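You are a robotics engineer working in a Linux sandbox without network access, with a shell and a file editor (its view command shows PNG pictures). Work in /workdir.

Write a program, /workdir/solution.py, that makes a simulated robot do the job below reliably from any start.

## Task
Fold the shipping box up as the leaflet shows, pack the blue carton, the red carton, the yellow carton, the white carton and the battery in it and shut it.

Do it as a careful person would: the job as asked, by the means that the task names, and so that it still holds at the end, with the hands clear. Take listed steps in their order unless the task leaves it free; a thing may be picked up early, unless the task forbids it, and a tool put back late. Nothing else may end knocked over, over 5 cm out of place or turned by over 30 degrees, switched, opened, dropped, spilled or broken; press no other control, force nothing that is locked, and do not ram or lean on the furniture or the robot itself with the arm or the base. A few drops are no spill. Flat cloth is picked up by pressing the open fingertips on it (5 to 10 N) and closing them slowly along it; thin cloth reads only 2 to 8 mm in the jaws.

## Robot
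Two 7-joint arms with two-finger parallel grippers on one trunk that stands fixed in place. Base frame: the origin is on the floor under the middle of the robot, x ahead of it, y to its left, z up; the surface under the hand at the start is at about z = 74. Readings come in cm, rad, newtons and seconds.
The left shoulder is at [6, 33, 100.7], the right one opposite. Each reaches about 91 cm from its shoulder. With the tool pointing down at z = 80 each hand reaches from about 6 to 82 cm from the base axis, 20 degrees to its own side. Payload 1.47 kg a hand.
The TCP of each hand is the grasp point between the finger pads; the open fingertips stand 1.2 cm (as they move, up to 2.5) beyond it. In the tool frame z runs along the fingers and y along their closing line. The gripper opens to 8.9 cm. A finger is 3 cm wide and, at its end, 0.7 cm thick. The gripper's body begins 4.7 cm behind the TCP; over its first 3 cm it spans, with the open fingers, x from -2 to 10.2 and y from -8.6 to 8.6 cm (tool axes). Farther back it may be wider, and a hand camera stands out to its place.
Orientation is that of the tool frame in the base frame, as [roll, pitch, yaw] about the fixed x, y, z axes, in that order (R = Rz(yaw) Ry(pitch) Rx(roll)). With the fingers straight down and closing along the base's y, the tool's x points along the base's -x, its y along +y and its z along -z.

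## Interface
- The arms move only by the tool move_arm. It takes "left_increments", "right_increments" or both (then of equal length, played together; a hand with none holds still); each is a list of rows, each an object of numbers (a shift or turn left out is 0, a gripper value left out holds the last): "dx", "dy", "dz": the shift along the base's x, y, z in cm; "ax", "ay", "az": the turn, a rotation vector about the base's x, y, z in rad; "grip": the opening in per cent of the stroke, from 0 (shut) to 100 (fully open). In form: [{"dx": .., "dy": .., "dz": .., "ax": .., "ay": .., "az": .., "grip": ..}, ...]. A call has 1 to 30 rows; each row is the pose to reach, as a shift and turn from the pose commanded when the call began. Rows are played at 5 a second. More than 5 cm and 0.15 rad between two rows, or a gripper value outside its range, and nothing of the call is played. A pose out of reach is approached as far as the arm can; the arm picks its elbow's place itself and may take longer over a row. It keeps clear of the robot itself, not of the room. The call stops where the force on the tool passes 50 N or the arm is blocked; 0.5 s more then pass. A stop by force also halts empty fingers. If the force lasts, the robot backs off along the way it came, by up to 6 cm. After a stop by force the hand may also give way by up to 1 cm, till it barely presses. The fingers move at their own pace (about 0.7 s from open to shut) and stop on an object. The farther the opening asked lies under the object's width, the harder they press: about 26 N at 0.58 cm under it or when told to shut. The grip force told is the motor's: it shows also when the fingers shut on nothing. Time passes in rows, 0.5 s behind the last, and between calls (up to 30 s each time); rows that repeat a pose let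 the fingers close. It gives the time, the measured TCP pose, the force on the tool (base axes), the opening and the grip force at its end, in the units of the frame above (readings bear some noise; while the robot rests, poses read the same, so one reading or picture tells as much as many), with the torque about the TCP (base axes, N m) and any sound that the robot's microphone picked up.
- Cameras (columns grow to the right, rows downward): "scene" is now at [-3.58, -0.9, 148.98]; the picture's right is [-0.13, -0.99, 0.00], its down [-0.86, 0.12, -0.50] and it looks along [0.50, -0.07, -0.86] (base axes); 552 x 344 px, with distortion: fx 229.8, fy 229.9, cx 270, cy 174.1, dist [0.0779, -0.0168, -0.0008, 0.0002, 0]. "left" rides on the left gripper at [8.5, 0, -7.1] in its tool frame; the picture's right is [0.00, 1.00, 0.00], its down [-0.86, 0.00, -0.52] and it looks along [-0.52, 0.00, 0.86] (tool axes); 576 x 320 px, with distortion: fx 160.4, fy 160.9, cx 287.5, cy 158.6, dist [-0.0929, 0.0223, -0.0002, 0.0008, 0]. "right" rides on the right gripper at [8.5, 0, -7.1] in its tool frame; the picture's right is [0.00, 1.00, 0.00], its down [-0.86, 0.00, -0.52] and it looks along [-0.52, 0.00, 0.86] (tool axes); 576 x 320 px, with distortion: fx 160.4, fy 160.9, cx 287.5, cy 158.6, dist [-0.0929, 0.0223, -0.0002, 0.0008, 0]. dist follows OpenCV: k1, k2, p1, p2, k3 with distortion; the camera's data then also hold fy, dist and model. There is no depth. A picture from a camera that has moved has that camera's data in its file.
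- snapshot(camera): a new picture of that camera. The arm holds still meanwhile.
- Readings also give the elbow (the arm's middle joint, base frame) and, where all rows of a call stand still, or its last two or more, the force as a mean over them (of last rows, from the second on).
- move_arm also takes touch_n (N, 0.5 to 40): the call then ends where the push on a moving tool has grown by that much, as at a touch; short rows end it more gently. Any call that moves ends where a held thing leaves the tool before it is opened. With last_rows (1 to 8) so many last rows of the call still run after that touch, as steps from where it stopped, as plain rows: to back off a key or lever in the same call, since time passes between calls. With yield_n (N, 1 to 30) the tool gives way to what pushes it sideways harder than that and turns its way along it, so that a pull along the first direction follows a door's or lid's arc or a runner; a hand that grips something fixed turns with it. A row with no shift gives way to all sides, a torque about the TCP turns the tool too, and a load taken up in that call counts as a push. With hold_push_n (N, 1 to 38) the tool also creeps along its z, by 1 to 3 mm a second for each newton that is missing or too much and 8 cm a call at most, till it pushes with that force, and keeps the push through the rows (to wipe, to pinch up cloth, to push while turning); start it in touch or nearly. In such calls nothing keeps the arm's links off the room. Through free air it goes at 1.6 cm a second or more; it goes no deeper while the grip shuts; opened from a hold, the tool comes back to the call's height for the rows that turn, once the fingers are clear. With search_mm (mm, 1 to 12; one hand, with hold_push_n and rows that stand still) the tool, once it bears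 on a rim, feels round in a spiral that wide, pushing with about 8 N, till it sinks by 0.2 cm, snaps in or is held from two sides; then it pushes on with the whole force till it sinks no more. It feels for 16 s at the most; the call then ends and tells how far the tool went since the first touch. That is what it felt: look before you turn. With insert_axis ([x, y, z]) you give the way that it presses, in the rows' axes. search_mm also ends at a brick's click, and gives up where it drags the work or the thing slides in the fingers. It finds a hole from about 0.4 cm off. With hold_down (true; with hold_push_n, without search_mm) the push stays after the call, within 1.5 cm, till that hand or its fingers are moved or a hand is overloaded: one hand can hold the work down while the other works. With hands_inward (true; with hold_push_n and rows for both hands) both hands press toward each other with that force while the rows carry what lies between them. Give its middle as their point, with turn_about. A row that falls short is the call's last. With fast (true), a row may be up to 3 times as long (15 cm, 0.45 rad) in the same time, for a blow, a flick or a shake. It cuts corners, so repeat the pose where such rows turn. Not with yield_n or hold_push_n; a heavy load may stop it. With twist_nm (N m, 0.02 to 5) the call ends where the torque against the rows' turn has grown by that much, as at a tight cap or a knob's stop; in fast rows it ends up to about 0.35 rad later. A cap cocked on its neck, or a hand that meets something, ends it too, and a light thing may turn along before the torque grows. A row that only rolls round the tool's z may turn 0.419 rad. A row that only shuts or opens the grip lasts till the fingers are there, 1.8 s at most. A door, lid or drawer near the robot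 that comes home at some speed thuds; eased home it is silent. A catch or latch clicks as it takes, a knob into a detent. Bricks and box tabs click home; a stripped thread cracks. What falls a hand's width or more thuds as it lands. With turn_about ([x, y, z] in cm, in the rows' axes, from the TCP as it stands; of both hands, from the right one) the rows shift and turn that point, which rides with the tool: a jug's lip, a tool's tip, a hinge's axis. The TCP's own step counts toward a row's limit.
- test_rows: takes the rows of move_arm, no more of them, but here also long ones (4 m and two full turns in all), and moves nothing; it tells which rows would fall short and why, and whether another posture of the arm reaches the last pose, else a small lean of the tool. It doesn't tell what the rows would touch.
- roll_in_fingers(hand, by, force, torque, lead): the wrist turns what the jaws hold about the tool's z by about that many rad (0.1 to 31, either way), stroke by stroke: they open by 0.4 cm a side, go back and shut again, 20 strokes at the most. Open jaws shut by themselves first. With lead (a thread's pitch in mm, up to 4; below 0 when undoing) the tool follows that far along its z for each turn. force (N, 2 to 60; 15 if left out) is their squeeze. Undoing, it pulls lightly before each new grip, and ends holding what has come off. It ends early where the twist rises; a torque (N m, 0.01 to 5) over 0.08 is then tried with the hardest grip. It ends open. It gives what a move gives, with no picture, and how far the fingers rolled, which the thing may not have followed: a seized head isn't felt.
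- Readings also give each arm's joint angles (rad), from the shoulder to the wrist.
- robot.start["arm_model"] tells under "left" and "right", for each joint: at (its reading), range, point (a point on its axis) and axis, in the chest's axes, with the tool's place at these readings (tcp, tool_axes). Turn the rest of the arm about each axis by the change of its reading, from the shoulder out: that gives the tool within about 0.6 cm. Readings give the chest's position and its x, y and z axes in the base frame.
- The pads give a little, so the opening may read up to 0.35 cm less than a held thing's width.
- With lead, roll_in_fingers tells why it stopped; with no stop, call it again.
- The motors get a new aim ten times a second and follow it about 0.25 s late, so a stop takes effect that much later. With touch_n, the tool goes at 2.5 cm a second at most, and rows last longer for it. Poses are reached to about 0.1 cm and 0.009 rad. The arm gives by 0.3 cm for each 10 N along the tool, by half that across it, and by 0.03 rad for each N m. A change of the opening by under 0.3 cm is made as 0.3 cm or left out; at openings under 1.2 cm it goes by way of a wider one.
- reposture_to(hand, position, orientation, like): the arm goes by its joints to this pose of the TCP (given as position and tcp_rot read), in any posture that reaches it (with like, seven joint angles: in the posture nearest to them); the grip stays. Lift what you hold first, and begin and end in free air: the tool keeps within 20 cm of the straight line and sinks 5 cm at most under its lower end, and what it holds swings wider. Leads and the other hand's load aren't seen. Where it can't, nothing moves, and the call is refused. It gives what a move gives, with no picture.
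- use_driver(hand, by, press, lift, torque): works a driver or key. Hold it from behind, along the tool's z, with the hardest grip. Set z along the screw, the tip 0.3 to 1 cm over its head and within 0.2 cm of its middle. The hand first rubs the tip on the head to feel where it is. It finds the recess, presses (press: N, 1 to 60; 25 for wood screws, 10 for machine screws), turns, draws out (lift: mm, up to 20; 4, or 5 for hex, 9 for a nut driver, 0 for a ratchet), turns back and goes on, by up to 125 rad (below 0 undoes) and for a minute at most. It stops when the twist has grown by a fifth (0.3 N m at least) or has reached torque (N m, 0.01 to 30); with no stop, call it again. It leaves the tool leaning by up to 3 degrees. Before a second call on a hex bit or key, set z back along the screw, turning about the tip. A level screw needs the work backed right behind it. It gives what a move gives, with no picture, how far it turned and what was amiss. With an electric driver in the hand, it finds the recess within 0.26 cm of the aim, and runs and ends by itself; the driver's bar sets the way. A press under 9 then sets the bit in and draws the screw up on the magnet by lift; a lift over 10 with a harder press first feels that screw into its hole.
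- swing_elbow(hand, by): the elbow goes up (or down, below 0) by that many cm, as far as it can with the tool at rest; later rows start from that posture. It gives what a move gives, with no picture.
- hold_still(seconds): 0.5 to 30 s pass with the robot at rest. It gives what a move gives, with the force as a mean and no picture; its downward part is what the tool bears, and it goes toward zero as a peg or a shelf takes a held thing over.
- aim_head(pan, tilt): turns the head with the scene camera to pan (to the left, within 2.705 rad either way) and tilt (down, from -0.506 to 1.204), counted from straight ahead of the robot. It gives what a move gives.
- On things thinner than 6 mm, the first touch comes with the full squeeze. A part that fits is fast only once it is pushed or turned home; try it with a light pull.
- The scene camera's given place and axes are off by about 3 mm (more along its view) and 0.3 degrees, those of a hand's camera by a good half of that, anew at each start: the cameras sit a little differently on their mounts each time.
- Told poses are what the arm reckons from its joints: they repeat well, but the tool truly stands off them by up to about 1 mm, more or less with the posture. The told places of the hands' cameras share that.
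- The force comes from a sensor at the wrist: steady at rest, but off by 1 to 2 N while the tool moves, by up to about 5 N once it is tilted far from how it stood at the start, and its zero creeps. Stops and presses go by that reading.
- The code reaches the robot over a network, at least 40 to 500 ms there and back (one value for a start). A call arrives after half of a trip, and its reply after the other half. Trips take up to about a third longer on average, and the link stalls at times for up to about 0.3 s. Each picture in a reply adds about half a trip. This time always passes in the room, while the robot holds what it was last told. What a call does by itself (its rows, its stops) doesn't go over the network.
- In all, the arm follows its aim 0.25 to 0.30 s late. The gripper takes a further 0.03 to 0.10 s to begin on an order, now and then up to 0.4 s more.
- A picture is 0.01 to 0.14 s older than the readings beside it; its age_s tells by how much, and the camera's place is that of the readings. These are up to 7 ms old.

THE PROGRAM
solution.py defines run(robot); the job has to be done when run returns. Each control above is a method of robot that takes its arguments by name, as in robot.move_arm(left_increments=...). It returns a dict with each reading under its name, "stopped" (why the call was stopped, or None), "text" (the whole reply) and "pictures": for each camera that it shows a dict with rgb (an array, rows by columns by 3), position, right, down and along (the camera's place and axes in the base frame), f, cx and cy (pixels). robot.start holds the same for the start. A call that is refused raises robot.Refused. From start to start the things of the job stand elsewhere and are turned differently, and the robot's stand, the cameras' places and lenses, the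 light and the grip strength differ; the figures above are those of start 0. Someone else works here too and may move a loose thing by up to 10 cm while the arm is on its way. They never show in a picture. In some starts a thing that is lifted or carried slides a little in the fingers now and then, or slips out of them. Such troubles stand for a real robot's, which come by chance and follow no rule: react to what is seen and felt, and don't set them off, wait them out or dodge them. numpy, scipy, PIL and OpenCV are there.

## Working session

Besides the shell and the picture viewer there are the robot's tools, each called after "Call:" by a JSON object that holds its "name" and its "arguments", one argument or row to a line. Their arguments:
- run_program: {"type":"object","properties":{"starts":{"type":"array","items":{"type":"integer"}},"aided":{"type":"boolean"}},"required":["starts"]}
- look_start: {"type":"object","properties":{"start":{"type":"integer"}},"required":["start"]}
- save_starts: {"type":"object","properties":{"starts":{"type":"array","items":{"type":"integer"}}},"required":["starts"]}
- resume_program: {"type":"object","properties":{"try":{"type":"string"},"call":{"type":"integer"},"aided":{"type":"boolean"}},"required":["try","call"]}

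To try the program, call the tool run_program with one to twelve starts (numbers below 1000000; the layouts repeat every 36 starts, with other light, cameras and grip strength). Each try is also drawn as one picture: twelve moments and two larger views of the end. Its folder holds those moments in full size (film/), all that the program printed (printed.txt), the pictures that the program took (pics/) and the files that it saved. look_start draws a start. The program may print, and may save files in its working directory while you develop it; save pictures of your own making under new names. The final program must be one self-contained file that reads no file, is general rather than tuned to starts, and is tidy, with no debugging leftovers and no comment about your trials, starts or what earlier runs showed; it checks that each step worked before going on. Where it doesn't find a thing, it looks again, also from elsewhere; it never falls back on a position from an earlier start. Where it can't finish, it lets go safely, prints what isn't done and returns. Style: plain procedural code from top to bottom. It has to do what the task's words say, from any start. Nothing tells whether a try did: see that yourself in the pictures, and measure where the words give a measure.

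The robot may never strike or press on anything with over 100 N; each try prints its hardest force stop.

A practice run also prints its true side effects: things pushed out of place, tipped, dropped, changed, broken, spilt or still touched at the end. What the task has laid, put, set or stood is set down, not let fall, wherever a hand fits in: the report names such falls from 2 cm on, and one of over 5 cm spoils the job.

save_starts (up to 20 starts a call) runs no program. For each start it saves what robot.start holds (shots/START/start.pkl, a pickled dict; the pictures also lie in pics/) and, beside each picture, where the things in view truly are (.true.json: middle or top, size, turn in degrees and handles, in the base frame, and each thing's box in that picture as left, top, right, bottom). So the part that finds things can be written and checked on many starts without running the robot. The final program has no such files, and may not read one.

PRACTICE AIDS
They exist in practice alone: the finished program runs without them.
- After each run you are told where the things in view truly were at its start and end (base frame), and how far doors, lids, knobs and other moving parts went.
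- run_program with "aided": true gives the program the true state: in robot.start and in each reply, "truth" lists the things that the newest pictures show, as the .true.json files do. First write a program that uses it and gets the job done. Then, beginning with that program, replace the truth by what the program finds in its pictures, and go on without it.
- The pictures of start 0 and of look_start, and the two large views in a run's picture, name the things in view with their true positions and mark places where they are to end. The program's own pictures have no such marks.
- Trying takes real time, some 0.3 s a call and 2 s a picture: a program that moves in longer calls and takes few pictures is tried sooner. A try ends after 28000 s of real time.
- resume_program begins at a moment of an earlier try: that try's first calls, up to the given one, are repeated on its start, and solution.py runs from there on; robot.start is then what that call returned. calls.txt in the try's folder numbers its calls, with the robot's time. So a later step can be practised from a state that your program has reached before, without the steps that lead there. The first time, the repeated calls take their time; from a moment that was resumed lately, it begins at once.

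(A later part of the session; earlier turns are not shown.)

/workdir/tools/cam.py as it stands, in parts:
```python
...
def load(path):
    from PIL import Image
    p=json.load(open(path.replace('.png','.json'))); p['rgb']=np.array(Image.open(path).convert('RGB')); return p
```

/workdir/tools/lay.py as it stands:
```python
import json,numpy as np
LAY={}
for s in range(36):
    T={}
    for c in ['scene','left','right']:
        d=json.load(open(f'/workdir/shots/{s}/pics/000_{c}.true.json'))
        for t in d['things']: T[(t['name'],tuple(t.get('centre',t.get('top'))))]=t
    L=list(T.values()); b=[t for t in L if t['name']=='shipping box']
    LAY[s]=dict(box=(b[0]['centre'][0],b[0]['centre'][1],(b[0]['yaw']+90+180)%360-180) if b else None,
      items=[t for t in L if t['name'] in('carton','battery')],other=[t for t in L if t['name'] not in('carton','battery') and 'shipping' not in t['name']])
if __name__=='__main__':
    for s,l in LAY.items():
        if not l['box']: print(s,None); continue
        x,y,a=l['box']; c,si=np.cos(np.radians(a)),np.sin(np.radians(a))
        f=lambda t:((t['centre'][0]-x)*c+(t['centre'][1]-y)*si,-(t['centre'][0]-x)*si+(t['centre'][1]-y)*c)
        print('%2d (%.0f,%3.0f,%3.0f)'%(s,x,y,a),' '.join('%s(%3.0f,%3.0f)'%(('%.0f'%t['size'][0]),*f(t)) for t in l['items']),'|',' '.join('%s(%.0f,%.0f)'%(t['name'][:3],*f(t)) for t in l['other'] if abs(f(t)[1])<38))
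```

```bash
cd /workdir; cat lib2.py; cat steps.py; cat tools/fake.py; ls runs | tail -5; ls runs/$(ls runs | tail -1)
```

```text
import numpy as np, cv2
from scipy.spatial.transform import Rotation as Rot
np.set_printoptions(precision=2,suppress=True,linewidth=200)
DOWN=np.array([[-1.,0,0],[0,1,0],[0,0,-1]])
HANDS=('left','right'); HAND={1:'left',-1:'right'}
S={'cmd':{},'grip':{},'c':np.array([50,0,74.]),'B':np.eye(3)}
def turn(axis,a): return Rot.from_rotvec(np.radians(a)*np.array(axis,float)).as_matrix()
def rz(a): return turn([0,0,1],a)
def sind(a): return np.sin(np.radians(a))
def cosd(a): return np.cos(np.radians(a))
def lean(toward,tilt,yaw=180): return turn([-sind(toward),cosd(toward),0],tilt)@rz(yaw)@DOWN
def pose(h):
    r=S['r']; return np.array(r[h+'_position'],float),Rot.from_euler('xyz',r[h+'_tcp_rot']).as_matrix()
def sync(h):
    p,R=pose(h); f=np.array(S['r'][h+'_force'])
    if np.linalg.norm(f)<3: f=f*0
    S['cmd'][h]=(p-0.015*f-0.015*R[:,2]*(R[:,2]@f),R)
def begin(robot):
    S['robot']=robot; S['r']=robot.start
    for h in HANDS:
        sync(h); S['grip'][h]=min(100,max(0,S['r'][h+'_finger_gap']/8.88*100))
def setbox(c,yaw): S['c']=np.array([c[0],c[1],74.]); S['B']=rz(yaw)
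def reach(gap): return np.interp(gap,[0,0.89,2.22,4.44,6.66,8.88],[2.45,2.51,2.53,2.37,1.96,1.23])
def tipoff(R,gap,finger):
    return np.array([0,0 if finger is None else np.sign(R[:,1]@np.array(finger))*gap/2,reach(gap)])
def tip(p,R,gap=0,finger=None):
    return S['c']+S['B']@(np.array(p,float)-R@tipoff(R,gap,finger)),S['B']@R,gap/8.88*100
def where(h,finger=None):
    p,R=pose(h); R=S['B'].T@R
    return S['B'].T@(p-S['c'])+R@tipoff(R,S['r'][h+'_finger_gap'],finger)
def force(h): return S['B'].T@np.array(S['r'].get(h+'_mean force',S['r'][h+'_force']))
def move(paths,step=4.0,astep=0.14,**kw):
    paths={h:(w if isinstance(w,list) else [w]) for h,w in paths.items()}
    m=max(len(w) for w in paths.values())
    last={h:S['cmd'][h]+(S['grip'][h],) for h in paths}
    seq={h:[] for h in paths}
    for i in range(m):
        n=1;seg={}
        for h,w in paths.items():
            p,R,g=w[min(i,len(w)-1)]; p0,R0,g0=last[h]
            d=np.array(p,float)-p0; r=Rot.from_matrix(R@R0.T).as_rotvec()
            n=int(max(n,np.ceil(np.linalg.norm(d)/step),np.ceil(np.linalg.norm(r)/astep),np.ceil(abs(g-g0)/20)))
            seg[h]=(p0,R0,g0,d,r,g); last[h]=(np.array(p,float),R,g)
        for h,(p0,R0,g0,d,r,g) in seg.items():
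            seq[h]+=[(p0+d*k/n,Rot.from_rotvec(r*k/n).as_matrix()@R0,g0+(g-g0)*k/n) for k in range(1,n+1)]
    N=len(next(iter(seq.values())));i=0
    while i<N:
        j=i;args={h+'_increments':[] for h in seq}
        while j<N and j-i<30:
            rv={h:Rot.from_matrix(seq[h][j][1]@S['cmd'][h][1].T).as_rotvec() for h in seq}
            if max(np.linalg.norm(v) for v in rv.values())>2.8: break
            for h in seq:
                row=dict(zip(['dx','dy','dz','ax','ay','az'],map(float,np.r_[seq[h][j][0]-S['cmd'][h][0],rv[h]])))
                row['grip']=float(np.clip(seq[h][j][2],0,100)); args[h+'_increments'].append(row)
            j+=1
        r=S['r']=S['robot'].move_arm(**args,**kw)
        for h in seq:
            S['grip'][h]=seq[h][j-1][2]; S['cmd'][h]=seq[h][j-1][:2]
        notes=[l for l in r['text'].split('\n') if not l.startswith(('t:','stops so','left_','right_','chest','head','truth')) and 'joints allow' not in l]
        for l in notes: print('   NOTE',l[:260])
        for h in seq:
            if not r['stopped'] and np.linalg.norm(pose(h)[0]-S['cmd'][h][0])>0.6+0.1*np.linalg.norm(r[h+"_force"]):
                print('   SHORT',h,pose(h)[0]-S['cmd'][h][0]); sync(h)
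        if 'out of reach' in r['text']: print({h:r[h+'_joint angles'] for h in HANDS}); raise SystemExit
        if r['stopped']:
            for h in HANDS: sync(h)
            if 'passed its limit' in r['text']: raise SystemExit
            if 'left the tool' not in r['text']: return False
            j=i+int(r['text'].split('stopped in row ')[1].split()[0])-1
        i=j
    return True
def rise(h,z):
    p,R=S['cmd'][h]; return np.array([p[0],p[1],max(p[2],74+z)]),R,S['grip'][h]
def wait(t): S['r']=S['robot'].hold_still(seconds=t)
ANG={}
def look(cam='scene',tag='',take=False):
    r=S['robot'].snapshot(camera=cam); out=[]
    T=r.get('truth',[])
    if isinstance(T,dict): T=T.get('things',T)
    S['T']=T
    for t in T:
        if 'now' in t: ANG[t['name'][13:]]=t['now']; out.append('%s=%.1f'%(''.join(w[0] for w in t['name'][13:].split()) if 'flap' not in t['name'] else 'flap',t['now']))
        if t['name']=='shipping box':
            S['true']=(t['centre'],t['yaw']+90); print('  box%s %.0f/%s'%(t['centre'],t['yaw']+90,t['tilt']),end='')
            if take: setbox(np.array(t['centre'])+0.0,t['yaw']+90)
    print('  %s:'%(tag),' '.join(sorted(o for o in out if abs(float(o.split('=')[1]))>2))); return r
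def rep(h,tag='',finger=None): print(tag,h[0],where(h,finger).round(1),'F',force(h).round(1),'g',S['r'][h+'_finger_gap'],'t',S['r']['t'])
def home():
    for s in (1,-1):
        h=HAND[s]
        S['r']=S['robot'].reposture_to(hand=h,position=[42,24*s,100],orientation=[np.pi,0,0],like=[0.24,-0.36,0,2.3,0,1.2,0.24]); sync(h); rep(h,'home')
Z=np.array([0,0,1.])
def aside(s): return tip((0,17*s,12),lean(90*s,25))
def away(s):
    h=HAND[s]; move({h:[rise(h,11),aside(s)]})
def nudge(h,d):
    p,R=S['cmd'][h]; return p+S['B']@np.array(d,float),R,S['grip'][h]
def hold(s,u,v,tilt=25,press=1.2,toward=90):
    h=HAND[s]; R=lean(toward*s,tilt)
    move({h:[rise(h,11),tip((u,v,9),R),tip((u,v,1.0),R),tip((u,v,0.3),R),tip((u-0.2,v+0.15*s,0.3-press/2),R),tip((u-0.4,v+0.3*s,0.3-press),R)]}); rep(h,'hold')
def brace(s,push):
    h=HAND[s]; f=force(h)
    move({h:nudge(h,np.r_[(f[:2]-push[:2])/14,(f[2]-28)/30])}); rep(h,'brace')
def lift(s,hinge,out,width,yaw,angles,squeeze=10,shrink=0):
    """hinge: (u,v) of the point on the crease; out: direction (deg) from crease to the free edge"""
    h=HAND[s]; d=np.array([cosd(out),sind(out),0]); H=np.array([*hinge,0]); gap=6
    def at(r,a,z): return tip(H+d*r*cosd(a)+Z*(z+r*sind(a)),lean(out,6+a/3,yaw),gap,d)
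    brace(-s,-4*d)
    r=width-0.7
    move({h:[rise(h,11),at(width+0.6,0,9),at(width+0.6,0,0.8),at(width+0.6,0,0.2),at(width+0.6,0,-0.15),at(width+0.6,0,-0.3),at(width,0,-0.35),at(r,0,-0.4)]+[at(r,0,z) for z in (-0.25,-0.15,-0.05,0.05)]})
    print(where(h,d),force(h)); r-=np.clip((squeeze-force(h)@d)/12,-0.5,0.6)
    move({h:[at(r,0,0.05)]*2+[at(r-shrink*a/50,a,0.05) for a in angles]}); rep(h,'lifted',d); look(h)
    ok=force(h)@d>1.5
    move({h:nudge(h,d*2.5+Z*0.5)},step=1)
    if not ok: raise SystemExit
def side(s):
    h=HAND[s]
    lift(s,(0,9.15*s),90*s,4.85,180,np.r_[1:15:2,16:53:4])
    R=lean(90*s,33)
    def at(a): return tip((0,s*(9.15+3.8*cosd(a)+0.5*sind(a)),max(0.6,0.15+3.8*sind(a)-0.5*cosd(a))),R)
    move({h:[tip((0,s*15.5,5),R),tip((0,s*15,0.6),R)]+[at(a) for a in np.linspace(15,144,14)]},step=2); wait(6); rep(h,'folded'); look(h)
    move({h:[at(a) for a in (130,115,100,90,80,70)]+[tip((0,s*13,9),R)]},step=2); look(h,'rest',True)
def ear(s,e,hand=None):
    h=hand or HAND[s]; R=lean(0,0); inner=(0,-s,0)
    def at(a,gap=6.5,z=2.5,rho=4.2,back=0):
        u=e*(6.82+rho*cosd(a)+0.15*sind(a)+1.5); v=(9.5 if e<0 else 9.2)-rho*sind(a)+0.15*cosd(a)+(0.9 if a<90 else 0)+back
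        return tip((u,s*v,z),R,gap,inner)
    def pinch(gap,z=2.5): return tip((e*1.6,s*(9.3-gap),z),R,gap,inner)
    move({h:[rise(h,11),at(0,z=9,back=1.6),at(0,back=1.6)]+[at(a) for a in np.linspace(0,115,12)]+[pinch(4.5),pinch(3),pinch(1.7)]},step=2.5)
    wait(3); rep(h,'pinched',inner); look(h)
    move({h:[pinch(4),pinch(4,9)]},step=2); look(h,'rest',True)
def front(s):
    h=HAND[s]; yaw=180+90*s; inner=(1,0,0)
    lift(s,(-7.15,0),180,10.15,yaw,np.r_[1:12:1.2,13:30:2,32:54:3],shrink=0.6)
    clamp(-s,2.5)
    R=lean(180,31,yaw)
    def up(a): return tip((-7.15-9*cosd(a)-0.75*sind(a),1.5*s,max(0.6,0.15+9*sind(a)-0.5*cosd(a))),R)
    move({h:[tip((-19,1.5*s,6),R),tip((-18.5,1.5*s,0.8),R)]+[up(a) for a in np.linspace(10,88,10)]},step=2); rep(h,'up'); look(h)
    roll(s)
def roll(s):
    h=HAND[s]; yaw=180+90*s; inner=(1,0,0); v=1.5*s
    def over(b):
        t=np.interp(b,[50,115],[31,0]); R=lean(180,t,yaw)
        n=np.array([-cosd(b),0,sind(b)]); d=np.array([sind(b),0,cosd(b)])
        w=np.interp(b,[0,20,90,180],[0,12,52,62])
        H=np.array([-7.15,v,4.97])+0.69*np.array([sind(w),0,cosd(w)])
        rho=np.interp(b,[0,70,160],[4.2,4.2,3.7])
        p=H+rho*d+(0.15+max(0,0.7*cosd(b+t)))*n
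        return tip(p,R,min(6,max(0,p[0]+7.3)/cosd(t)),inner)
    for b in range(0,180,20):
        ok=move({h:[over(b+k) for k in (5,10,15,20)]}); rep(h,b+20,inner); look(h)
        if not ok or np.linalg.norm(force(h))>25: raise SystemExit
    R=lean(0,0,yaw)
    move({h:[tip((-6.8,v,1.6),R,0)]*3}); rep(h,'pinch'); print(S['r'][h+'_gripper_force']); look(h)
    move({h:[tip((-6.8,v,z),R,0) for z in (1.3,1.0,0.7,0.5)]}); rep(h,'down'); print(S['r'][h+'_gripper_force']); look(h)
    move({h:[tip((-6.8,v,1.0),R,3.5)]*2+[tip((-6.8,v,9),R,3.5)]}); look(h,'rest',True)
def clamp(s,u):
    h=HAND[s]; R=lean(0,0); Q=lean(-90*s,1.5)
    move({h:[rise(h,6),tip((u,9.7*s,7),R,4),tip((u,9.7*s,1.0),R,4),tip((u,9.15*s,0.9),Q,0.8),tip((u,9.15*s,0.9),Q,0),tip((u,9.15*s,0.9),Q,0),tip((u,9.15*s,0.5),Q,0)]}); rep(h,'clamp'); look(h)
def seat(s):
    h=HAND[s]; o=HAND[-s]; R=lean(-90*s,35); v=-6.5*s
    p,Q=S['cmd'][o]
    move({o:[(p,Q,35),(p+Z*8,Q,35),tip((-3,v*1.3,10),R),tip((-6.6,v,8),R),tip((-6.6,v,6),R)]}); rep(o,'over')
    move({o:[tip((-6.6,v,z),R) for z in (5.6,5.2,4.9,4.6)]}); rep(o,'press'); look(h)
    p,Q=S['cmd'][h]
    move({h:[(p,Q,15)]*2}); rep(o,'eased'); rep(h); look(h)
    move({h:[(p,Q,0)]*2}); rep(o,'shut'); rep(h); look(h)
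    move({h:[(p,Q,35)]*2+[(p+Z*8,Q,35)]}); look(h)
    move({o:tip((-6.6,v*1.3,10),R)}); look(h,'rest',True)
def grip_front(s,v=3.5):
    h=HAND[s]; R=lean(0,0,180+90*s)
    move({h:[rise(h,11),tip((-6.8,v*s,9),R,3),tip((-6.8,v*s,1.6),R,3),tip((-6.8,v*s,1.5),R,0),tip((-6.8,v*s,1.5),R,0),tip((-6.8,v*s,1.2),R,0)]}); rep(h,'grip front')
def leave(s):
    h=HAND[s]; p,R=S['cmd'][h]
    move({h:[(p+Z*0.2,R,35),(p+Z*0.2,R,35),(p+Z*8,R,35),aside(s)]})
def back(s):
    h=HAND[s]; o=HAND[-s]; p0,R0=S['cmd'][o]; piv=S['c']+S['B']@np.array([-7.3,0,0]); ax=S['B'][:,1]
    def tilted(t): T=turn(ax,-t); return piv+T@(p0-piv),T@R0,0
    R=lean(90*s,50); r=11.3
    def at(a):
        t=np.interp(a,[36,60],[50,72])
        return tip((8.75+r*cosd(a),10.5*s,0.15+r*sind(a)-2.3/np.tan(np.radians(t))-1.1/sind(t)),lean(90*s,t))
    move({h:[rise(h,11),tip((17.5,19*s,9),R),tip((17.5,18*s,3.2),R)],o:[tilted(0),tilted(10),tilted(20)]})
    move({h:at(34)},step=2.5)
    move({h:[at(a) for a in (34,36,40,45)],o:[tilted(t) for t in (15,10,5,0)]}); rep(h,'down'); rep(o)
    move({h:[at(a) for a in np.linspace(50,97,9)]}); wait(4); rep(h,'up'); rep(o); look('scene')
    move({h:[at(a) for a in np.linspace(90,50,5)]+[tip((17,19*s,9),lean(90*s,65))]}); look('scene','rest',True)
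V=np.array([0,1.,0])
def elev(a): return np.array([cosd(a),0,sind(a)])
def inplane(out,along,g,flip=1):
    z=-(cosd(g)*out+sind(g)*along); x=(sind(g)*out-cosd(g)*along)*flip
    return np.array([x,np.cross(z,x),z]).T
def hinge2(a): return np.array([7.15,0,0.15])+4.8*elev(a)
def flap(s,a=54,top=108):
    h=HAND[s]; C=hinge2(a)+13.3*elev(a); g=30
    def at(f,gap=0,back=0):
        R=inplane(s*V,elev(a+f),g); return tip(C+5.2*s*V+2.1*elev(a+f)-back*R[:,2],R,gap)
    move({h:[at(0,6,10),at(0,6),at(0,0.8),at(0),at(0)]}); rep(h,'flap grip'); look('scene')
    move({h:[at(f) for f in np.arange(7.5,top+1,7.5)]}); wait(2); rep(h,'flap'); look('scene')
    move({h:[at(90),at(75),at(62),at(62,3),at(62,3,7)]}); look('scene','rest',True)
def wing(s,a=54,top=92):
    h=HAND[s]; e=elev(a); n=elev(a+90); C=hinge2(a)+8.76*s*V; g=48
    def at(w,gap=0,back=0):
        out=s*V*cosd(w)+n*sind(w); R=inplane(out,e,g); return tip(C+2*out+8.8*e-back*R[:,2],R,gap)
    move({h:[at(0,6,9),at(0,6),at(0,0.8),at(0),at(0)]}); rep(h,'wing grip'); look('scene')
    move({h:[at(w) for w in np.arange(7.5,top+1,7.5)]}); rep(h,'wing'); look('scene')
    move({h:[at(70),at(52),at(52,3),at(52,3,6)]}); look('scene','half')
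    R=inplane(s*V,e,g)
    def push(w,y,gap): return tip(C+w*s*V+8.8*e+y*n,R,gap,n)
    move({h:[push(6,2.3,5),push(3.5,2.3,5)]+[push(w,2.5,4) for w in (2.5,1.5,0.5)]+[push(-0.7,2.5,3.2),push(-1.5,2.3,2.7),push(-2,1.7,2),push(-2.1,1.0,1.2)]},step=2); wait(3); rep(h,'pinch'); look('scene')
    move({h:[push(-2,2.5,3.5),push(0,3,4),push(3,3,5),push(7,3,5)]},step=2.5); look('scene','rest',True)
def wing(s,a=42,top=105,g=15,w0=20):
    h=HAND[s]; e=elev(a); n=elev(a+90); C=hinge2(a)+8.76*s*V
    def at(w,gap=0,back=0):
        out=s*V*cosd(w)+n*sind(w); R=inplane(out,e,g,-1); return tip(C+1.3*out+8.6*e-back*R[:,2],R,gap)
    move({h:[at(w0,7,9),at(w0,7),at(w0,0.8),at(w0),at(w0)]}); rep(h,'wing grip'); look('scene')
    move({h:[at(w) for w in np.linspace(w0,top,13)[1:]]}); wait(2); rep(h,'wing'); look('scene')
    move({h:[at(80),at(58),at(58,3),at(58,3,7)]}); look('scene','rest',True)
def pack(s,c,yaw,w,u,v,along):
    h=HAND[s]; b=np.degrees(np.arctan2(S['B'][1,0],S['B'][0,0]))
    p=S['B'].T@(np.array([c[0],c[1],74])-S['c']); y0=(yaw-b+90)%180+90
    y1=180 if along=='u' else 180+90*np.sign(y0-180)
    R0=lean(0,0,y0); R1=lean(0,0,y1); P=lambda z,g:tip((p[0],p[1],z),R0,g); Q=lambda z,g:tip((u,v,z),R1,g)
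    move({h:[rise(h,12),P(9,w+3),P(0.7,w+3)]})
    sh=lambda t:(t[0],t[1],0)
    move({h:[P(0.7,w+0.3),sh(P(0.7,w)),sh(P(0.7,w))]}); rep(h,'picked')
    move({h:[sh(P(7,w)),sh(tip((min(u,0),22*s,7),R1,w)),sh(Q(7,w)),sh(Q(1.6,w))]}); wait(0.5); rep(h,'over'); g=S['r'][h+'_finger_gap']
    move({h:[sh(Q(1.2,w)),sh(Q(1.02,w))]}); rep(h,'set')
    move({h:[Q(1.02,g+0.7)]*3+[Q(9,g+0.7)]}); rep(h,'free')
def vblock(s,lam,va,na,gap,back=0,d=(0,0,0),bw=90):
    b=np.array([0,0.574*s,0.82]); y=np.array([-0.6,0.66*s,-0.46]); b/=np.linalg.norm(b); y-=b*(y@b); y/=np.linalg.norm(y)
    x=np.cross(y,-b); x=x*np.sign(x[0]); R=np.array([x,np.cross(-b,x),-b]).T
    al=bw+lam; e=elev(al); n=elev(al+90)
    A=hinge2(bw)+9.5*e+na*n+(8.76+va)*s*V+np.array(d)
    return tip(A+1.45*x-gap/2*y+back*b,R,gap)
def both(f,**kw): return move({HAND[s]:f(s) for s in (1,-1)},**kw)
def rep2(tag): rep('left',tag); rep('right',tag); look('scene',tag)
def shut_wings():
    both(lambda s:[vblock(s,0,1.7,0,3,9,bw=33),vblock(s,0,1.7,0,3,0,bw=33)]); rep2('behind')
    both(lambda s:[vblock(s,0,1.7,np.interp(b,[33,90],[0,1.65]),3,bw=b) for b in (40,50,60,70,80,90)],step=2); rep2('raised')
    both(lambda s:[vblock(s,2,1.0,1.75,3.2),vblock(s,2,0.5,2.1,3.8),vblock(s,2,-0.1,2.4,4.2),vblock(s,2,-0.4,2.4,4.2)]); rep2('wings')
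    D=lambda l:(np.interp(l,[15,55],[0,-0.4]),0,np.interp(l,[0,8,25,50],[0,-0.25,-0.25,0]))
    for L in ((8,14,20),(26,32,38),(44,50),(56,62)):
        both(lambda s:[vblock(s,l,-0.4,2.4,4.2,d=D(l)) for l in L]); rep2('lid %d'%L[-1])
    both(lambda s:[vblock(s,62,1.0,2.4,4.2,d=D(62))]); rep2('eased')
    both(lambda s:[vblock(s,62,1.0,2.4,4.2,10,d=D(62))]); rep2('off')
def grip_front2(s,v=3.5):
    h=HAND[s]; R=lean(90*s,22,180-90*s)
    move({h:[rise(h,11),tip((-6.8,v*s+2.5*s,9),R,3),tip((-6.8,v*s,2.0),R,3),tip((-6.8,v*s,1.9),R,0),tip((-6.8,v*s,1.9),R,0),tip((-6.8,v*s,1.7),R,0)]}); rep(h,'grip front')
def tuck(s,lam=57):
    h=HAND[s]; o=HAND[-s]; Q=lean(-90*s,25); R=lean(180,30,180-90*s); fr=(-1,0,0)
    def at(l,f,r=2.5,up=0):
        return tip(hinge2(90)+13.3*elev(90+l)+r*elev(90+l+f)+0.15*elev(l+f)+2.5*s*V+up*Z,R,3.4,fr)
    move({o:[tip((11,-8*s,14),Q),tip((10.5,-2*s,3),Q),tip((8.5,-2*s,3),Q)],h:[at(lam,45,3,5)]*3}); rep2('backstop')
    move({h:[at(lam,f,r) for f,r in ((45,3),(65,3),(80,2.8),(95,2.6),(105,2.5),(112,2.5))]}); rep2('flap in')
    for L in ((lam+4,65,69),(72,75)):
        move({h:[at(l,112,2.4) for l in L]}); rep2('lid %d'%L[-1])
    move({h:[at(75,90,2.2,0.3),at(75,80,2.2,3)]}); rep2('let go')
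    R=lean(180,10,180-90*s)
    move({h:[tip((-4.5,0,10),R),tip((-4.5,0,8),R),tip((-4.5,0,6.5),R)]}); rep2('press')
    for z in (5.6,5.2,4.9,4.6):
        move({h:tip((-4.5,0,z),R)}); rep2('press')
        if force(h)[2]>15: break
    wait(2)
    move({h:tip((-4.5,0,10),R),o:tip((11,-2*s,3),Q)}); move({h:tip((-2,20*s,18),lean(0,0)),o:tip((10,-18*s,18),Q)}); look('scene'); wait(5); look('scene')
def tuck(s,lam=57):
    h=HAND[s]; o=HAND[-s]; Q=lean(-90*s,25); yaw=180-90*s; R=lean(180,30,yaw); fr=(-1,0,0); bk=(1,0,0); v=2.5*s
    def at(l,f,r=2.5,up=0):
        return tip(hinge2(90)+13.3*elev(90+l)+r*elev(90+l+f)+0.15*elev(l+f)+v*V+up*Z,R,3.4,fr)
    move({o:[tip((11,-8*s,14),Q),tip((10.5,-2*s,3),Q),tip((8.5,-2*s,3),Q)],h:[at(lam,45,3,5)]*3}); rep2('backstop')
    move({h:[at(lam,f,r) for f,r in ((45,3),(65,3),(80,2.8),(95,2.6),(105,2.5),(112,2.5))]+[at(l,112,2.4) for l in (lam+4,65,69,72,75)]}); rep2('lid')
    B=where(h,bk); print(B)
    def b(z,t,g): return tip((B[0],v,z),lean(180,t,yaw),g,bk)
    for z,t,g in ((7.1,24,3.8),(6.7,15,4.4),(6.2,8,5.2),(5.6,0,5.6),(5.2,0,5.6),(4.9,0,5.6),(4.7,0,5.6)):
        move({h:b(z,t,g)}); rep(h,z,bk); look('scene')
        if force(h)[2]>12: break
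    wait(2)
    move({h:b(10,0,5.6),o:tip((11,-2*s,3),Q)}); move({h:tip((-2,20*s,18),lean(0,0)),o:tip((10,-18*s,18),Q)}); look('scene'); wait(5); look('scene')
"""Kinematic stand-in for the robot: min-norm IK, capsule clearances."""
import sys; sys.path.insert(0,'/workdir/tools')
import numpy as np, pickle
from kin import ARM, Rot
from lay import LAY
def spheres(h,q,gap):
    t,R,P,A=ARM[h].fk(q); x,y,z=R.T; out=[]
    def cap(a,b,r,n,k):
        for s in np.linspace(0,1,n): out.append((*(a+(b-a)*s),r,k))
    f0=P[4]-24*A[4]*np.sign(A[4]@(P[4]-P[3]))
    cap(P[1],P[3],6.2,6,0); cap(P[3],f0,5.5,3,1); cap(f0,P[4],4.8,6,2)
    w=P[6]-9.7*z
    cap(P[5],w,5.0,3,3); cap(w,t-9*z,4.4,6,4)
    k=np.interp(gap,[0,4.4,8.9],[5.3,7,8.6])
    cap(t-6.5*z-(k-2)*y,t-6.5*z+(k-2)*y,2.2,5,5)
    cap(t-8*z+9.2*x-3*y,t-8*z+9.2*x+3*y,2.2,3,6); cap(t-9*z+6*x,t-9*z+6*x,2,1,6); cap(t-9*z-4*x,t-9*z-4*x,2,1,6)
    for s in (1,-1): cap(t+1.2*z+s*(gap/2+0.3)*y,t-3*z+s*(gap/2+1.2)*y,1.0,3,7)
    return np.array(out)
NAMES=['upper','elbow','fore','wrist','tool','knuckle','cam','finger']
class Fake:
    class Refused(Exception): pass
    def __init__(s,start,verbose=True):
        s.start=pickle.load(open(f'/workdir/shots/{start}/start.pkl','rb')); s.v=verbose
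        s.q={h:np.array(s.start[h+'_joint angles']) for h in ARM}; s.g={h:8.88 for h in ARM}; s.t=0
        s.cmd={h:ARM[h].fk(s.q[h])[:2] for h in ARM}; s.tag=''; s.stats={}
        s.obs=[t for t in LAY[start]['other'] if 'size' in t and 'centre' in t]
        s.start.update(s.reply())
    def note(s,k,v,info=''):
        d=s.stats.setdefault(s.tag,{})
        if k not in d or v<d[k][0]: d[k]=(v,info)
    def check(s):
        sp={h:spheres(h,s.q[h],s.g[h]) for h in ARM}; a,b=sp['left'],sp['right']
        D=np.linalg.norm(a[:,None,:3]-b[None,:,:3],axis=2)-a[:,None,3]-b[None,:,3]; i,j=np.unravel_index(D.argmin(),D.shape)
        s.note('arms',D[i,j],NAMES[int(a[i,4])]+'/'+NAMES[int(b[j,4])])
        for h,a in sp.items():
            m=a[a[:,4]<7]; z=m[:,2]-m[:,3]-74; s.note('table',z.min(),h[0]+NAMES[int(m[z.argmin(),4])])
            for o in s.obs:
                r=np.maximum(0,np.hypot(a[:,0]-o['centre'][0],a[:,1]-o['centre'][1])-o['size'][0]/2)
                d=np.hypot(r,np.maximum(0,a[:,2]-o['foot_top_z'][1]))-a[:,3]; s.note('obs',d.min(),h[0]+NAMES[int(a[d.argmin(),4])]+':'+o['name'][:3])
            mg=np.minimum(s.q[h]-ARM[h].lo,ARM[h].hi-s.q[h]); s.note('joint',mg.min(),h[0]+str(mg.argmin()+1))
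            P=ARM[h].fk(s.q[h])[2]; s.note('stretch',70.1-np.linalg.norm(P[5]-P[1])-5.2,h[0])
    def reply(s,text=''):
        r={'stopped':None,'text':text,'t':round(s.t,1),'pictures':{},'truth':[]}
        for h in ARM:
            t,R,P,A=ARM[h].fk(s.q[h])
            r.update({h+'_position':t,h+'_tcp_rot':Rot.from_matrix(R).as_euler('xyz'),h+'_force':[0,0,0],h+'_ft_torque':[0,0,0],h+'_finger_gap':round(s.g[h],2),h+'_gripper_force':0,h+'_joint angles':list(s.q[h]),h+'_elbow':P[3]})
        return r
    def move_arm(s,left_increments=None,right_increments=None,**kw):
        rows={h:r for h,r in (('left',left_increments),('right',right_increments)) if r}
        base=dict(s.cmd); n=len(next(iter(rows.values()))); assert n<=30
        for i in range(n):
            for h,rr in rows.items():
                r=rr[i]; p=base[h][0]+[r.get(k,0) for k in ('dx','dy','dz')]; R=Rot.from_rotvec([r.get(k,0) for k in ('ax','ay','az')]).as_matrix()@base[h][1]
                assert np.linalg.norm(p-s.cmd[h][0])<=5.001 and Rot.from_matrix(R@s.cmd[h][1].T).magnitude()<=0.4191,(s.tag,p,s.cmd[h][0])
                q0=s.q[h]; s.q[h],e1,e2=ARM[h].ik(p,R,q0,it=25); s.cmd[h]=(p,R)
                s.note('short',-max(e1,e2*10),h[0]); s.note('jump',-np.abs(s.q[h]-q0).max(),h[0]+str(np.abs(s.q[h]-q0).argmax()+1))
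                if 'grip' in r: s.g[h]=r['grip']*0.0888
            s.check()
        s.t+=0.2*n+0.9
        return s.reply()
    def reposture_to(s,hand,position,orientation,like=None):
        R=Rot.from_euler('xyz',orientation).as_matrix(); q0=s.q[hand]
        q,e1,e2=ARM[hand].ik(np.array(position,float),R,q0 if like is None else like,it=150)
        s.note('short',-max(e1,e2*10),hand[0]+'P')
        for k in np.linspace(0,1,8): s.q[hand]=q0+(q-q0)*k; s.check()
        s.cmd[hand]=(np.array(position,float),R); s.t+=1+np.abs(q-q0).max()
        return s.reply()
    def hold_still(s,seconds): s.t+=seconds+0.4; return s.reply()
    def snapshot(s,camera): s.t+=0.4; return s.reply()
    def aim_head(s,pan,tilt): s.t+=1.5; return s.reply()
    def report(s,lim=None):
        lim=lim or dict(arms=1e9,table=1e9,obs=1e9,joint=1e9,stretch=1e9,short=1e9,jump=1e9); out=[]
        for tag,d in s.stats.items():
            x=['%s %.2f %s'%(k,*d[k]) for k in lim if k in d and d[k][0]<lim[k]]
            if x: out.append('%-22s'%tag+' | '.join(x))
        return out
038_start26
039_start26
040_start26
041_start26
042_start26
calls.txt
film
film.png
pics
printed.txt
solution.py
```

```bash
cd /workdir; ls shots/26 shots/26/*; python -c "
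import json,glob
f=sorted(glob.glob('shots/26/**/*scene*.true.json',recursive=True))[0]
T=json.load(open(f))
T=T.get('things',T) if isinstance(T,dict) else T
for t in T: print(json.dumps(t)[:330])
"; cat tools/lay.py; cat tools/room.py; grep -h "NOTE" runs/*/printed.txt | cut -c1-260 | sort | uniq | head -30; tail -5 runs/042_start26/calls.txt | cut -c1-300
```

```text
shots/26/start.pkl

shots/26:
pics
start.pkl

shots/26/pics:
000_left.json
000_left.png
000_left.true.json
000_right.json
000_right.png
000_right.true.json
000_scene.json
000_scene.png
000_scene.true.json
{"name": "shipping box", "centre": [42.8, -6.5, 74.1], "size": [18.3, 14.3, 0.3], "yaw": -95.0, "tilt": 0, "foot_top_z": [74.0, 74.3], "box": [248, 169, 295, 200]}
{"name": "carton", "centre": [63.1, -27.7, 75.0], "size": [8.8, 3.0, 2.1], "yaw": 95.0, "tilt": 0, "foot_top_z": [74.0, 76.1], "box": [301, 136, 322, 147]}
{"name": "shipping box inside", "top": [42.9, -6.5, 74.3], "size": [15.6, 10.6], "yaw": -95.0}
{"name": "carton", "centre": [39.1, 17.5, 75.0], "size": [8.8, 3.0, 2.1], "yaw": 117.0, "tilt": 0, "foot_top_z": [74.0, 76.1], "box": [197, 187, 223, 207]}
{"name": "carton", "centre": [50.7, -27.2, 74.9], "size": [5.8, 2.4, 1.8], "yaw": -70.0, "tilt": 0, "foot_top_z": [74.0, 75.8], "box": [309, 158, 324, 169]}
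{"name": "carton", "centre": [50.8, 23.1, 75.0], "size": [5.2, 2.7, 2.0], "yaw": -21.0, "tilt": 0, "foot_top_z": [74.0, 76.0], "box": [191, 166, 204, 180]}
{"name": "battery", "centre": [65.8, 28.1, 74.8], "size": [4.8, 2.6, 1.7], "yaw": -55.0, "tilt": 0, "foot_top_z": [74.0, 75.7], "box": [182, 142, 194, 152]}
{"name": "polish bottle", "centre": [39.2, 32.0, 78.4], "size": [3.2, 3.2, 8.8], "yaw": -90.0, "tilt": 0, "foot_top_z": [74.0, 82.8], "box": [159, 188, 176, 206]}
{"name": "shipping box right back ear", "centre": [51.3, -18.9, 74.1], "handles": [[53.3, -18.6, 74.1]], "moves": "turns", "axis": [-0.09, -1.0, 0.0], "pivot": [48.6, -18.7, 74.1], "now": 0.0, "shut_open": [90.0, 0.0], "box": [292, 159, 302, 169]}
{"name": "duster", "centre": [54.8, 36.1, 76.0], "corners": [[48.1, 42.0, 74.2], [56.3, 26.8, 75.3], [64.6, 37.1, 75.7], [60.0, 44.0, 74.1]], "top_z": 79.7, "own_corners": [[48.4, 43.3, 76.8], [53.5, 35.3, 74.1], [51.8, 30.9, 75.9], [60.0, 44.0, 74.1]], "lies_open": 0.26, "box": [142, 149, 190, 184]}
{"name": "shipping box right lid wing", "centre": [60.7, -18.6, 74.1], "handles": [[61.7, -20.1, 74.1]], "moves": "turns", "axis": [-1.0, 0.09, 0.0], "pivot": [60.6, -16.8, 74.1], "now": 0.0, "shut_open": [90.0, 0.0], "box": [288, 139, 298, 159]}
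{"name": "oil bottle", "centre": [39.2, 38.5, 77.8], "size": [2.6, 2.6, 7.6], "yaw": -90.0, "tilt": 0, "foot_top_z": [74.0, 81.6], "box": [141, 192, 157, 207]}
{"name": "shipping box left side", "centre": [43.8, 5.0, 74.1], "moves": "turns", "axis": [1.0, -0.09, 0.0], "pivot": [43.6, 2.6, 74.1], "now": 0.0, "shut_open": [90.0, 0.0], "box": [235, 170, 249, 200]}
{"name": "shipping box left back ear", "centre": [53.3, 4.1, 74.1], "handles": [[55.2, 3.0, 74.1]], "moves": "turns", "axis": [-0.09, -1.0, 0.0], "pivot": [50.6, 4.5, 74.1], "now": 0.0, "shut_open": [90.0, 0.0], "box": [238, 160, 248, 171]}
{"name": "shipping box right side", "centre": [41.8, -18.1, 74.1], "moves": "turns", "axis": [-1.0, 0.09, 0.0], "pivot": [42.0, -15.6, 74.1], "now": 0.0, "shut_open": [90.0, 0.0], "box": [292, 169, 307, 199]}
{"name": "pick tin", "centre": [32.2, 35.5, 75.4], "size": [4.2, 4.2, 2.8], "yaw": -90.0, "tilt": 0, "foot_top_z": [74.0, 76.8], "box": [149, 212, 165, 225]}
import json,numpy as np
LAY={}
for s in range(36):
    T={}
    for c in ['scene','left','right']:
        d=json.load(open(f'/workdir/shots/{s}/pics/000_{c}.true.json'))
        for t in d['things']: T[(t['name'],tuple(t.get('centre',t.get('top'))))]=t
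    L=list(T.values()); b=[t for t in L if t['name']=='shipping box']
    LAY[s]=dict(box=(b[0]['centre'][0],b[0]['centre'][1],(b[0]['yaw']+90+180)%360-180) if b else None,
      items=[t for t in L if t['name'] in('carton','battery')],other=[t for t in L if t['name'] not in('carton','battery') and 'shipping' not in t['name']])
if __name__=='__main__':
    for s,l in LAY.items():
        if not l['box']: print(s,None); continue
        x,y,a=l['box']; c,si=np.cos(np.radians(a)),np.sin(np.radians(a))
        f=lambda t:((t['centre'][0]-x)*c+(t['centre'][1]-y)*si,-(t['centre'][0]-x)*si+(t['centre'][1]-y)*c)
        print('%2d (%.0f,%3.0f,%3.0f)'%(s,x,y,a),' '.join('%s(%3.0f,%3.0f)'%(('%.0f'%t['size'][0]),*f(t)) for t in l['items']),'|',' '.join('%s(%.0f,%.0f)'%(t['name'][:3],*f(t)) for t in l['other'] if abs(f(t)[1])<38))
import sys; sys.path.insert(0,'/workdir/tools')
from lay import *
def frame(s):
    """room frame: origin at the polish bottle, x away from the robot"""
    for t in LAY[s]['other']:
        ref={'polish bottle':(0,0),'pick tin':(-7,3.5),'oil bottle':(0,6.5),'lube bottle':(0,12.5),'fret eraser':(-7,11.5)}.get(t['name'])
        if ref:
            a=np.radians((t['yaw']+45)%90-45); R=np.array([[np.cos(a),-np.sin(a)],[np.sin(a),np.cos(a)]])
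            return np.array(t['centre'][:2])-R@ref,R,np.degrees(a)
if __name__=='__main__':
    for s in range(36):
        f=frame(s)
        if f is None: print(s,None); continue
        o,R,a=f; b=LAY[s]['box']; print(s,o.round(1),round(a),'box',(R.T@(np.array(b[:2])-o)).round(1),round(b[2]-a),' '.join(str((R.T@(np.array(t['centre'][:2])-o)).round().astype(int)) for t in LAY[s]['items']))
   NOTE heard: click, click
   NOTE heard: thud
   NOTE left hand out of reach, approached as far as the arm can: row 1 (row 1: joint 7 at its end (1 is at the shoulder); short by 2.7 cm and 0.087 rad)
   NOTE left hand out of reach, approached as far as the arm can: row 1 (row 1: joint 7 at its end (1 is at the shoulder); short by 3.0 cm and 0.07 rad)
   NOTE left hand out of reach, approached as far as the arm can: row 1 (row 1: joint 7 at its end (1 is at the shoulder); short by 3.0 cm and 0.087 rad)
   NOTE left hand out of reach, approached as far as the arm can: row 1 (row 1: joint 7 at its end (1 is at the shoulder); short by 3.4 cm and 0.052 rad)
   NOTE left hand out of reach, approached as far as the arm can: row 1 (row 1: joint 7 at its end (1 is at the shoulder); short by 3.4 cm and 0.087 rad)
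   NOTE left hand out of reach, approached as far as the arm can: row 1 (row 1: the arm is stretched; short by 1.3 cm and 0.017 rad)
   NOTE left hand out of reach, approached as far as the arm can: row 11 (row 11: joint 7 at its end (1 is at the shoulder); short by 0.9 cm and 0.035 rad)
   NOTE left hand out of reach, approached as far as the arm can: row 2 (row 2: joint 2, 7 at its end (1 is at the shoulder); short by 2.2 cm and 0.035 rad)
   NOTE left hand out of reach, approached as far as the arm can: row 5 (row 5: the arm is stretched; short by 0.5 cm and 0.017 rad)
   NOTE left hand out of reach, approached as far as the arm can: row 6 (row 6: joint 2, 7 at its end (1 is at the shoulder); short by 0.6 cm and 0.052 rad)
   NOTE left hand out of reach, approached as far as the arm can: row 7 (row 7: joint 7 at its end (1 is at the shoulder); short by 1.6 cm and 0.07 rad)
   NOTE left hand out of reach, approached as far as the arm can: row 7 (row 7: the arm is stretched; short by 1.2 cm and 0.14 rad)
   NOTE right hand out of reach, approached as far as the arm can: row 1 (row 1: joint 7 at its end (1 is at the shoulder); short by 0.0 cm and 0.122 rad)
   NOTE right hand out of reach, approached as far as the arm can: row 1 (row 1: joint 7 at its end (1 is at the shoulder); short by 0.9 cm and 0.017 rad)
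   NOTE right hand out of reach, approached as far as the arm can: row 1 (row 1: joint 7 at its end (1 is at the shoulder); short by 1.3 cm and 0.122 rad)
   NOTE right hand out of reach, approached as far as the arm can: row 1 (row 1: joint 7 at its end (1 is at the shoulder); short by 1.5 cm and 0.035 rad)
   NOTE right hand out of reach, approached as far as the arm can: row 1 (row 1: joint 7 at its end (1 is at the shoulder); short by 2.1 cm and 0.122 rad)
   NOTE right hand out of reach, approached as far as the arm can: row 1 (row 1: joint 7 at its end (1 is at the shoulder); short by 2.5 cm and 0.122 rad)
   NOTE right hand out of reach, approached as far as the arm can: row 1 (row 1: joint 7 at its end (1 is at the shoulder); short by 2.7 cm and 0.122 rad)
   NOTE right hand out of reach, approached as far as the arm can: row 1 (row 1: joint 7 at its end (1 is at the shoulder); short by 2.8 cm and 0.035 rad)
   NOTE right hand out of reach, approached as far as the arm can: row 1 (row 1: joint 7 at its end (1 is at the shoulder); short by 3.4 cm and 0.14 rad)
   NOTE right hand out of reach, approached as far as the arm can: row 12 (row 12: joint 7 at its end (1 is at the shoulder); short by 0.0 cm and 0.105 rad)
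   NOTE right hand out of reach, approached as far as the arm can: row 12 (row 12: the arm would meet the other arm; short by 0.6 cm and 0.175 rad)
   NOTE right hand out of reach, approached as far as the arm can: row 17 (row 17: joint 5, 7 at its end (1 is at the shoulder); short by 0.8 cm and 0.105 rad)
   NOTE right hand out of reach, approached as far as the arm can: row 2 (row 2: joint 7 at its end (1 is at the shoulder); short by 3.0 cm and 0.035 rad)
   NOTE right hand out of reach, approached as far as the arm can: row 2 (row 2: joint 7 at its end (1 is at the shoulder); short by 3.1 cm and 0.035 rad)
   NOTE right hand out of reach, approached as far as the arm can: row 3 (row 3: joint 7 at its end (1 is at the shoulder); short by 1.2 cm and 0.017 rad)
   NOTE right hand out of reach, approached as far as the arm can: row 6 (row 6: joint 7 at its end (1 is at the shoulder); short by 0.5 cm and 0.017 rad)
229 481.4 s move_arm
230 484.7 s move_arm
231 485.1 s snapshot
232 491.1 s hold_still
233 491.4 s snapshot
```

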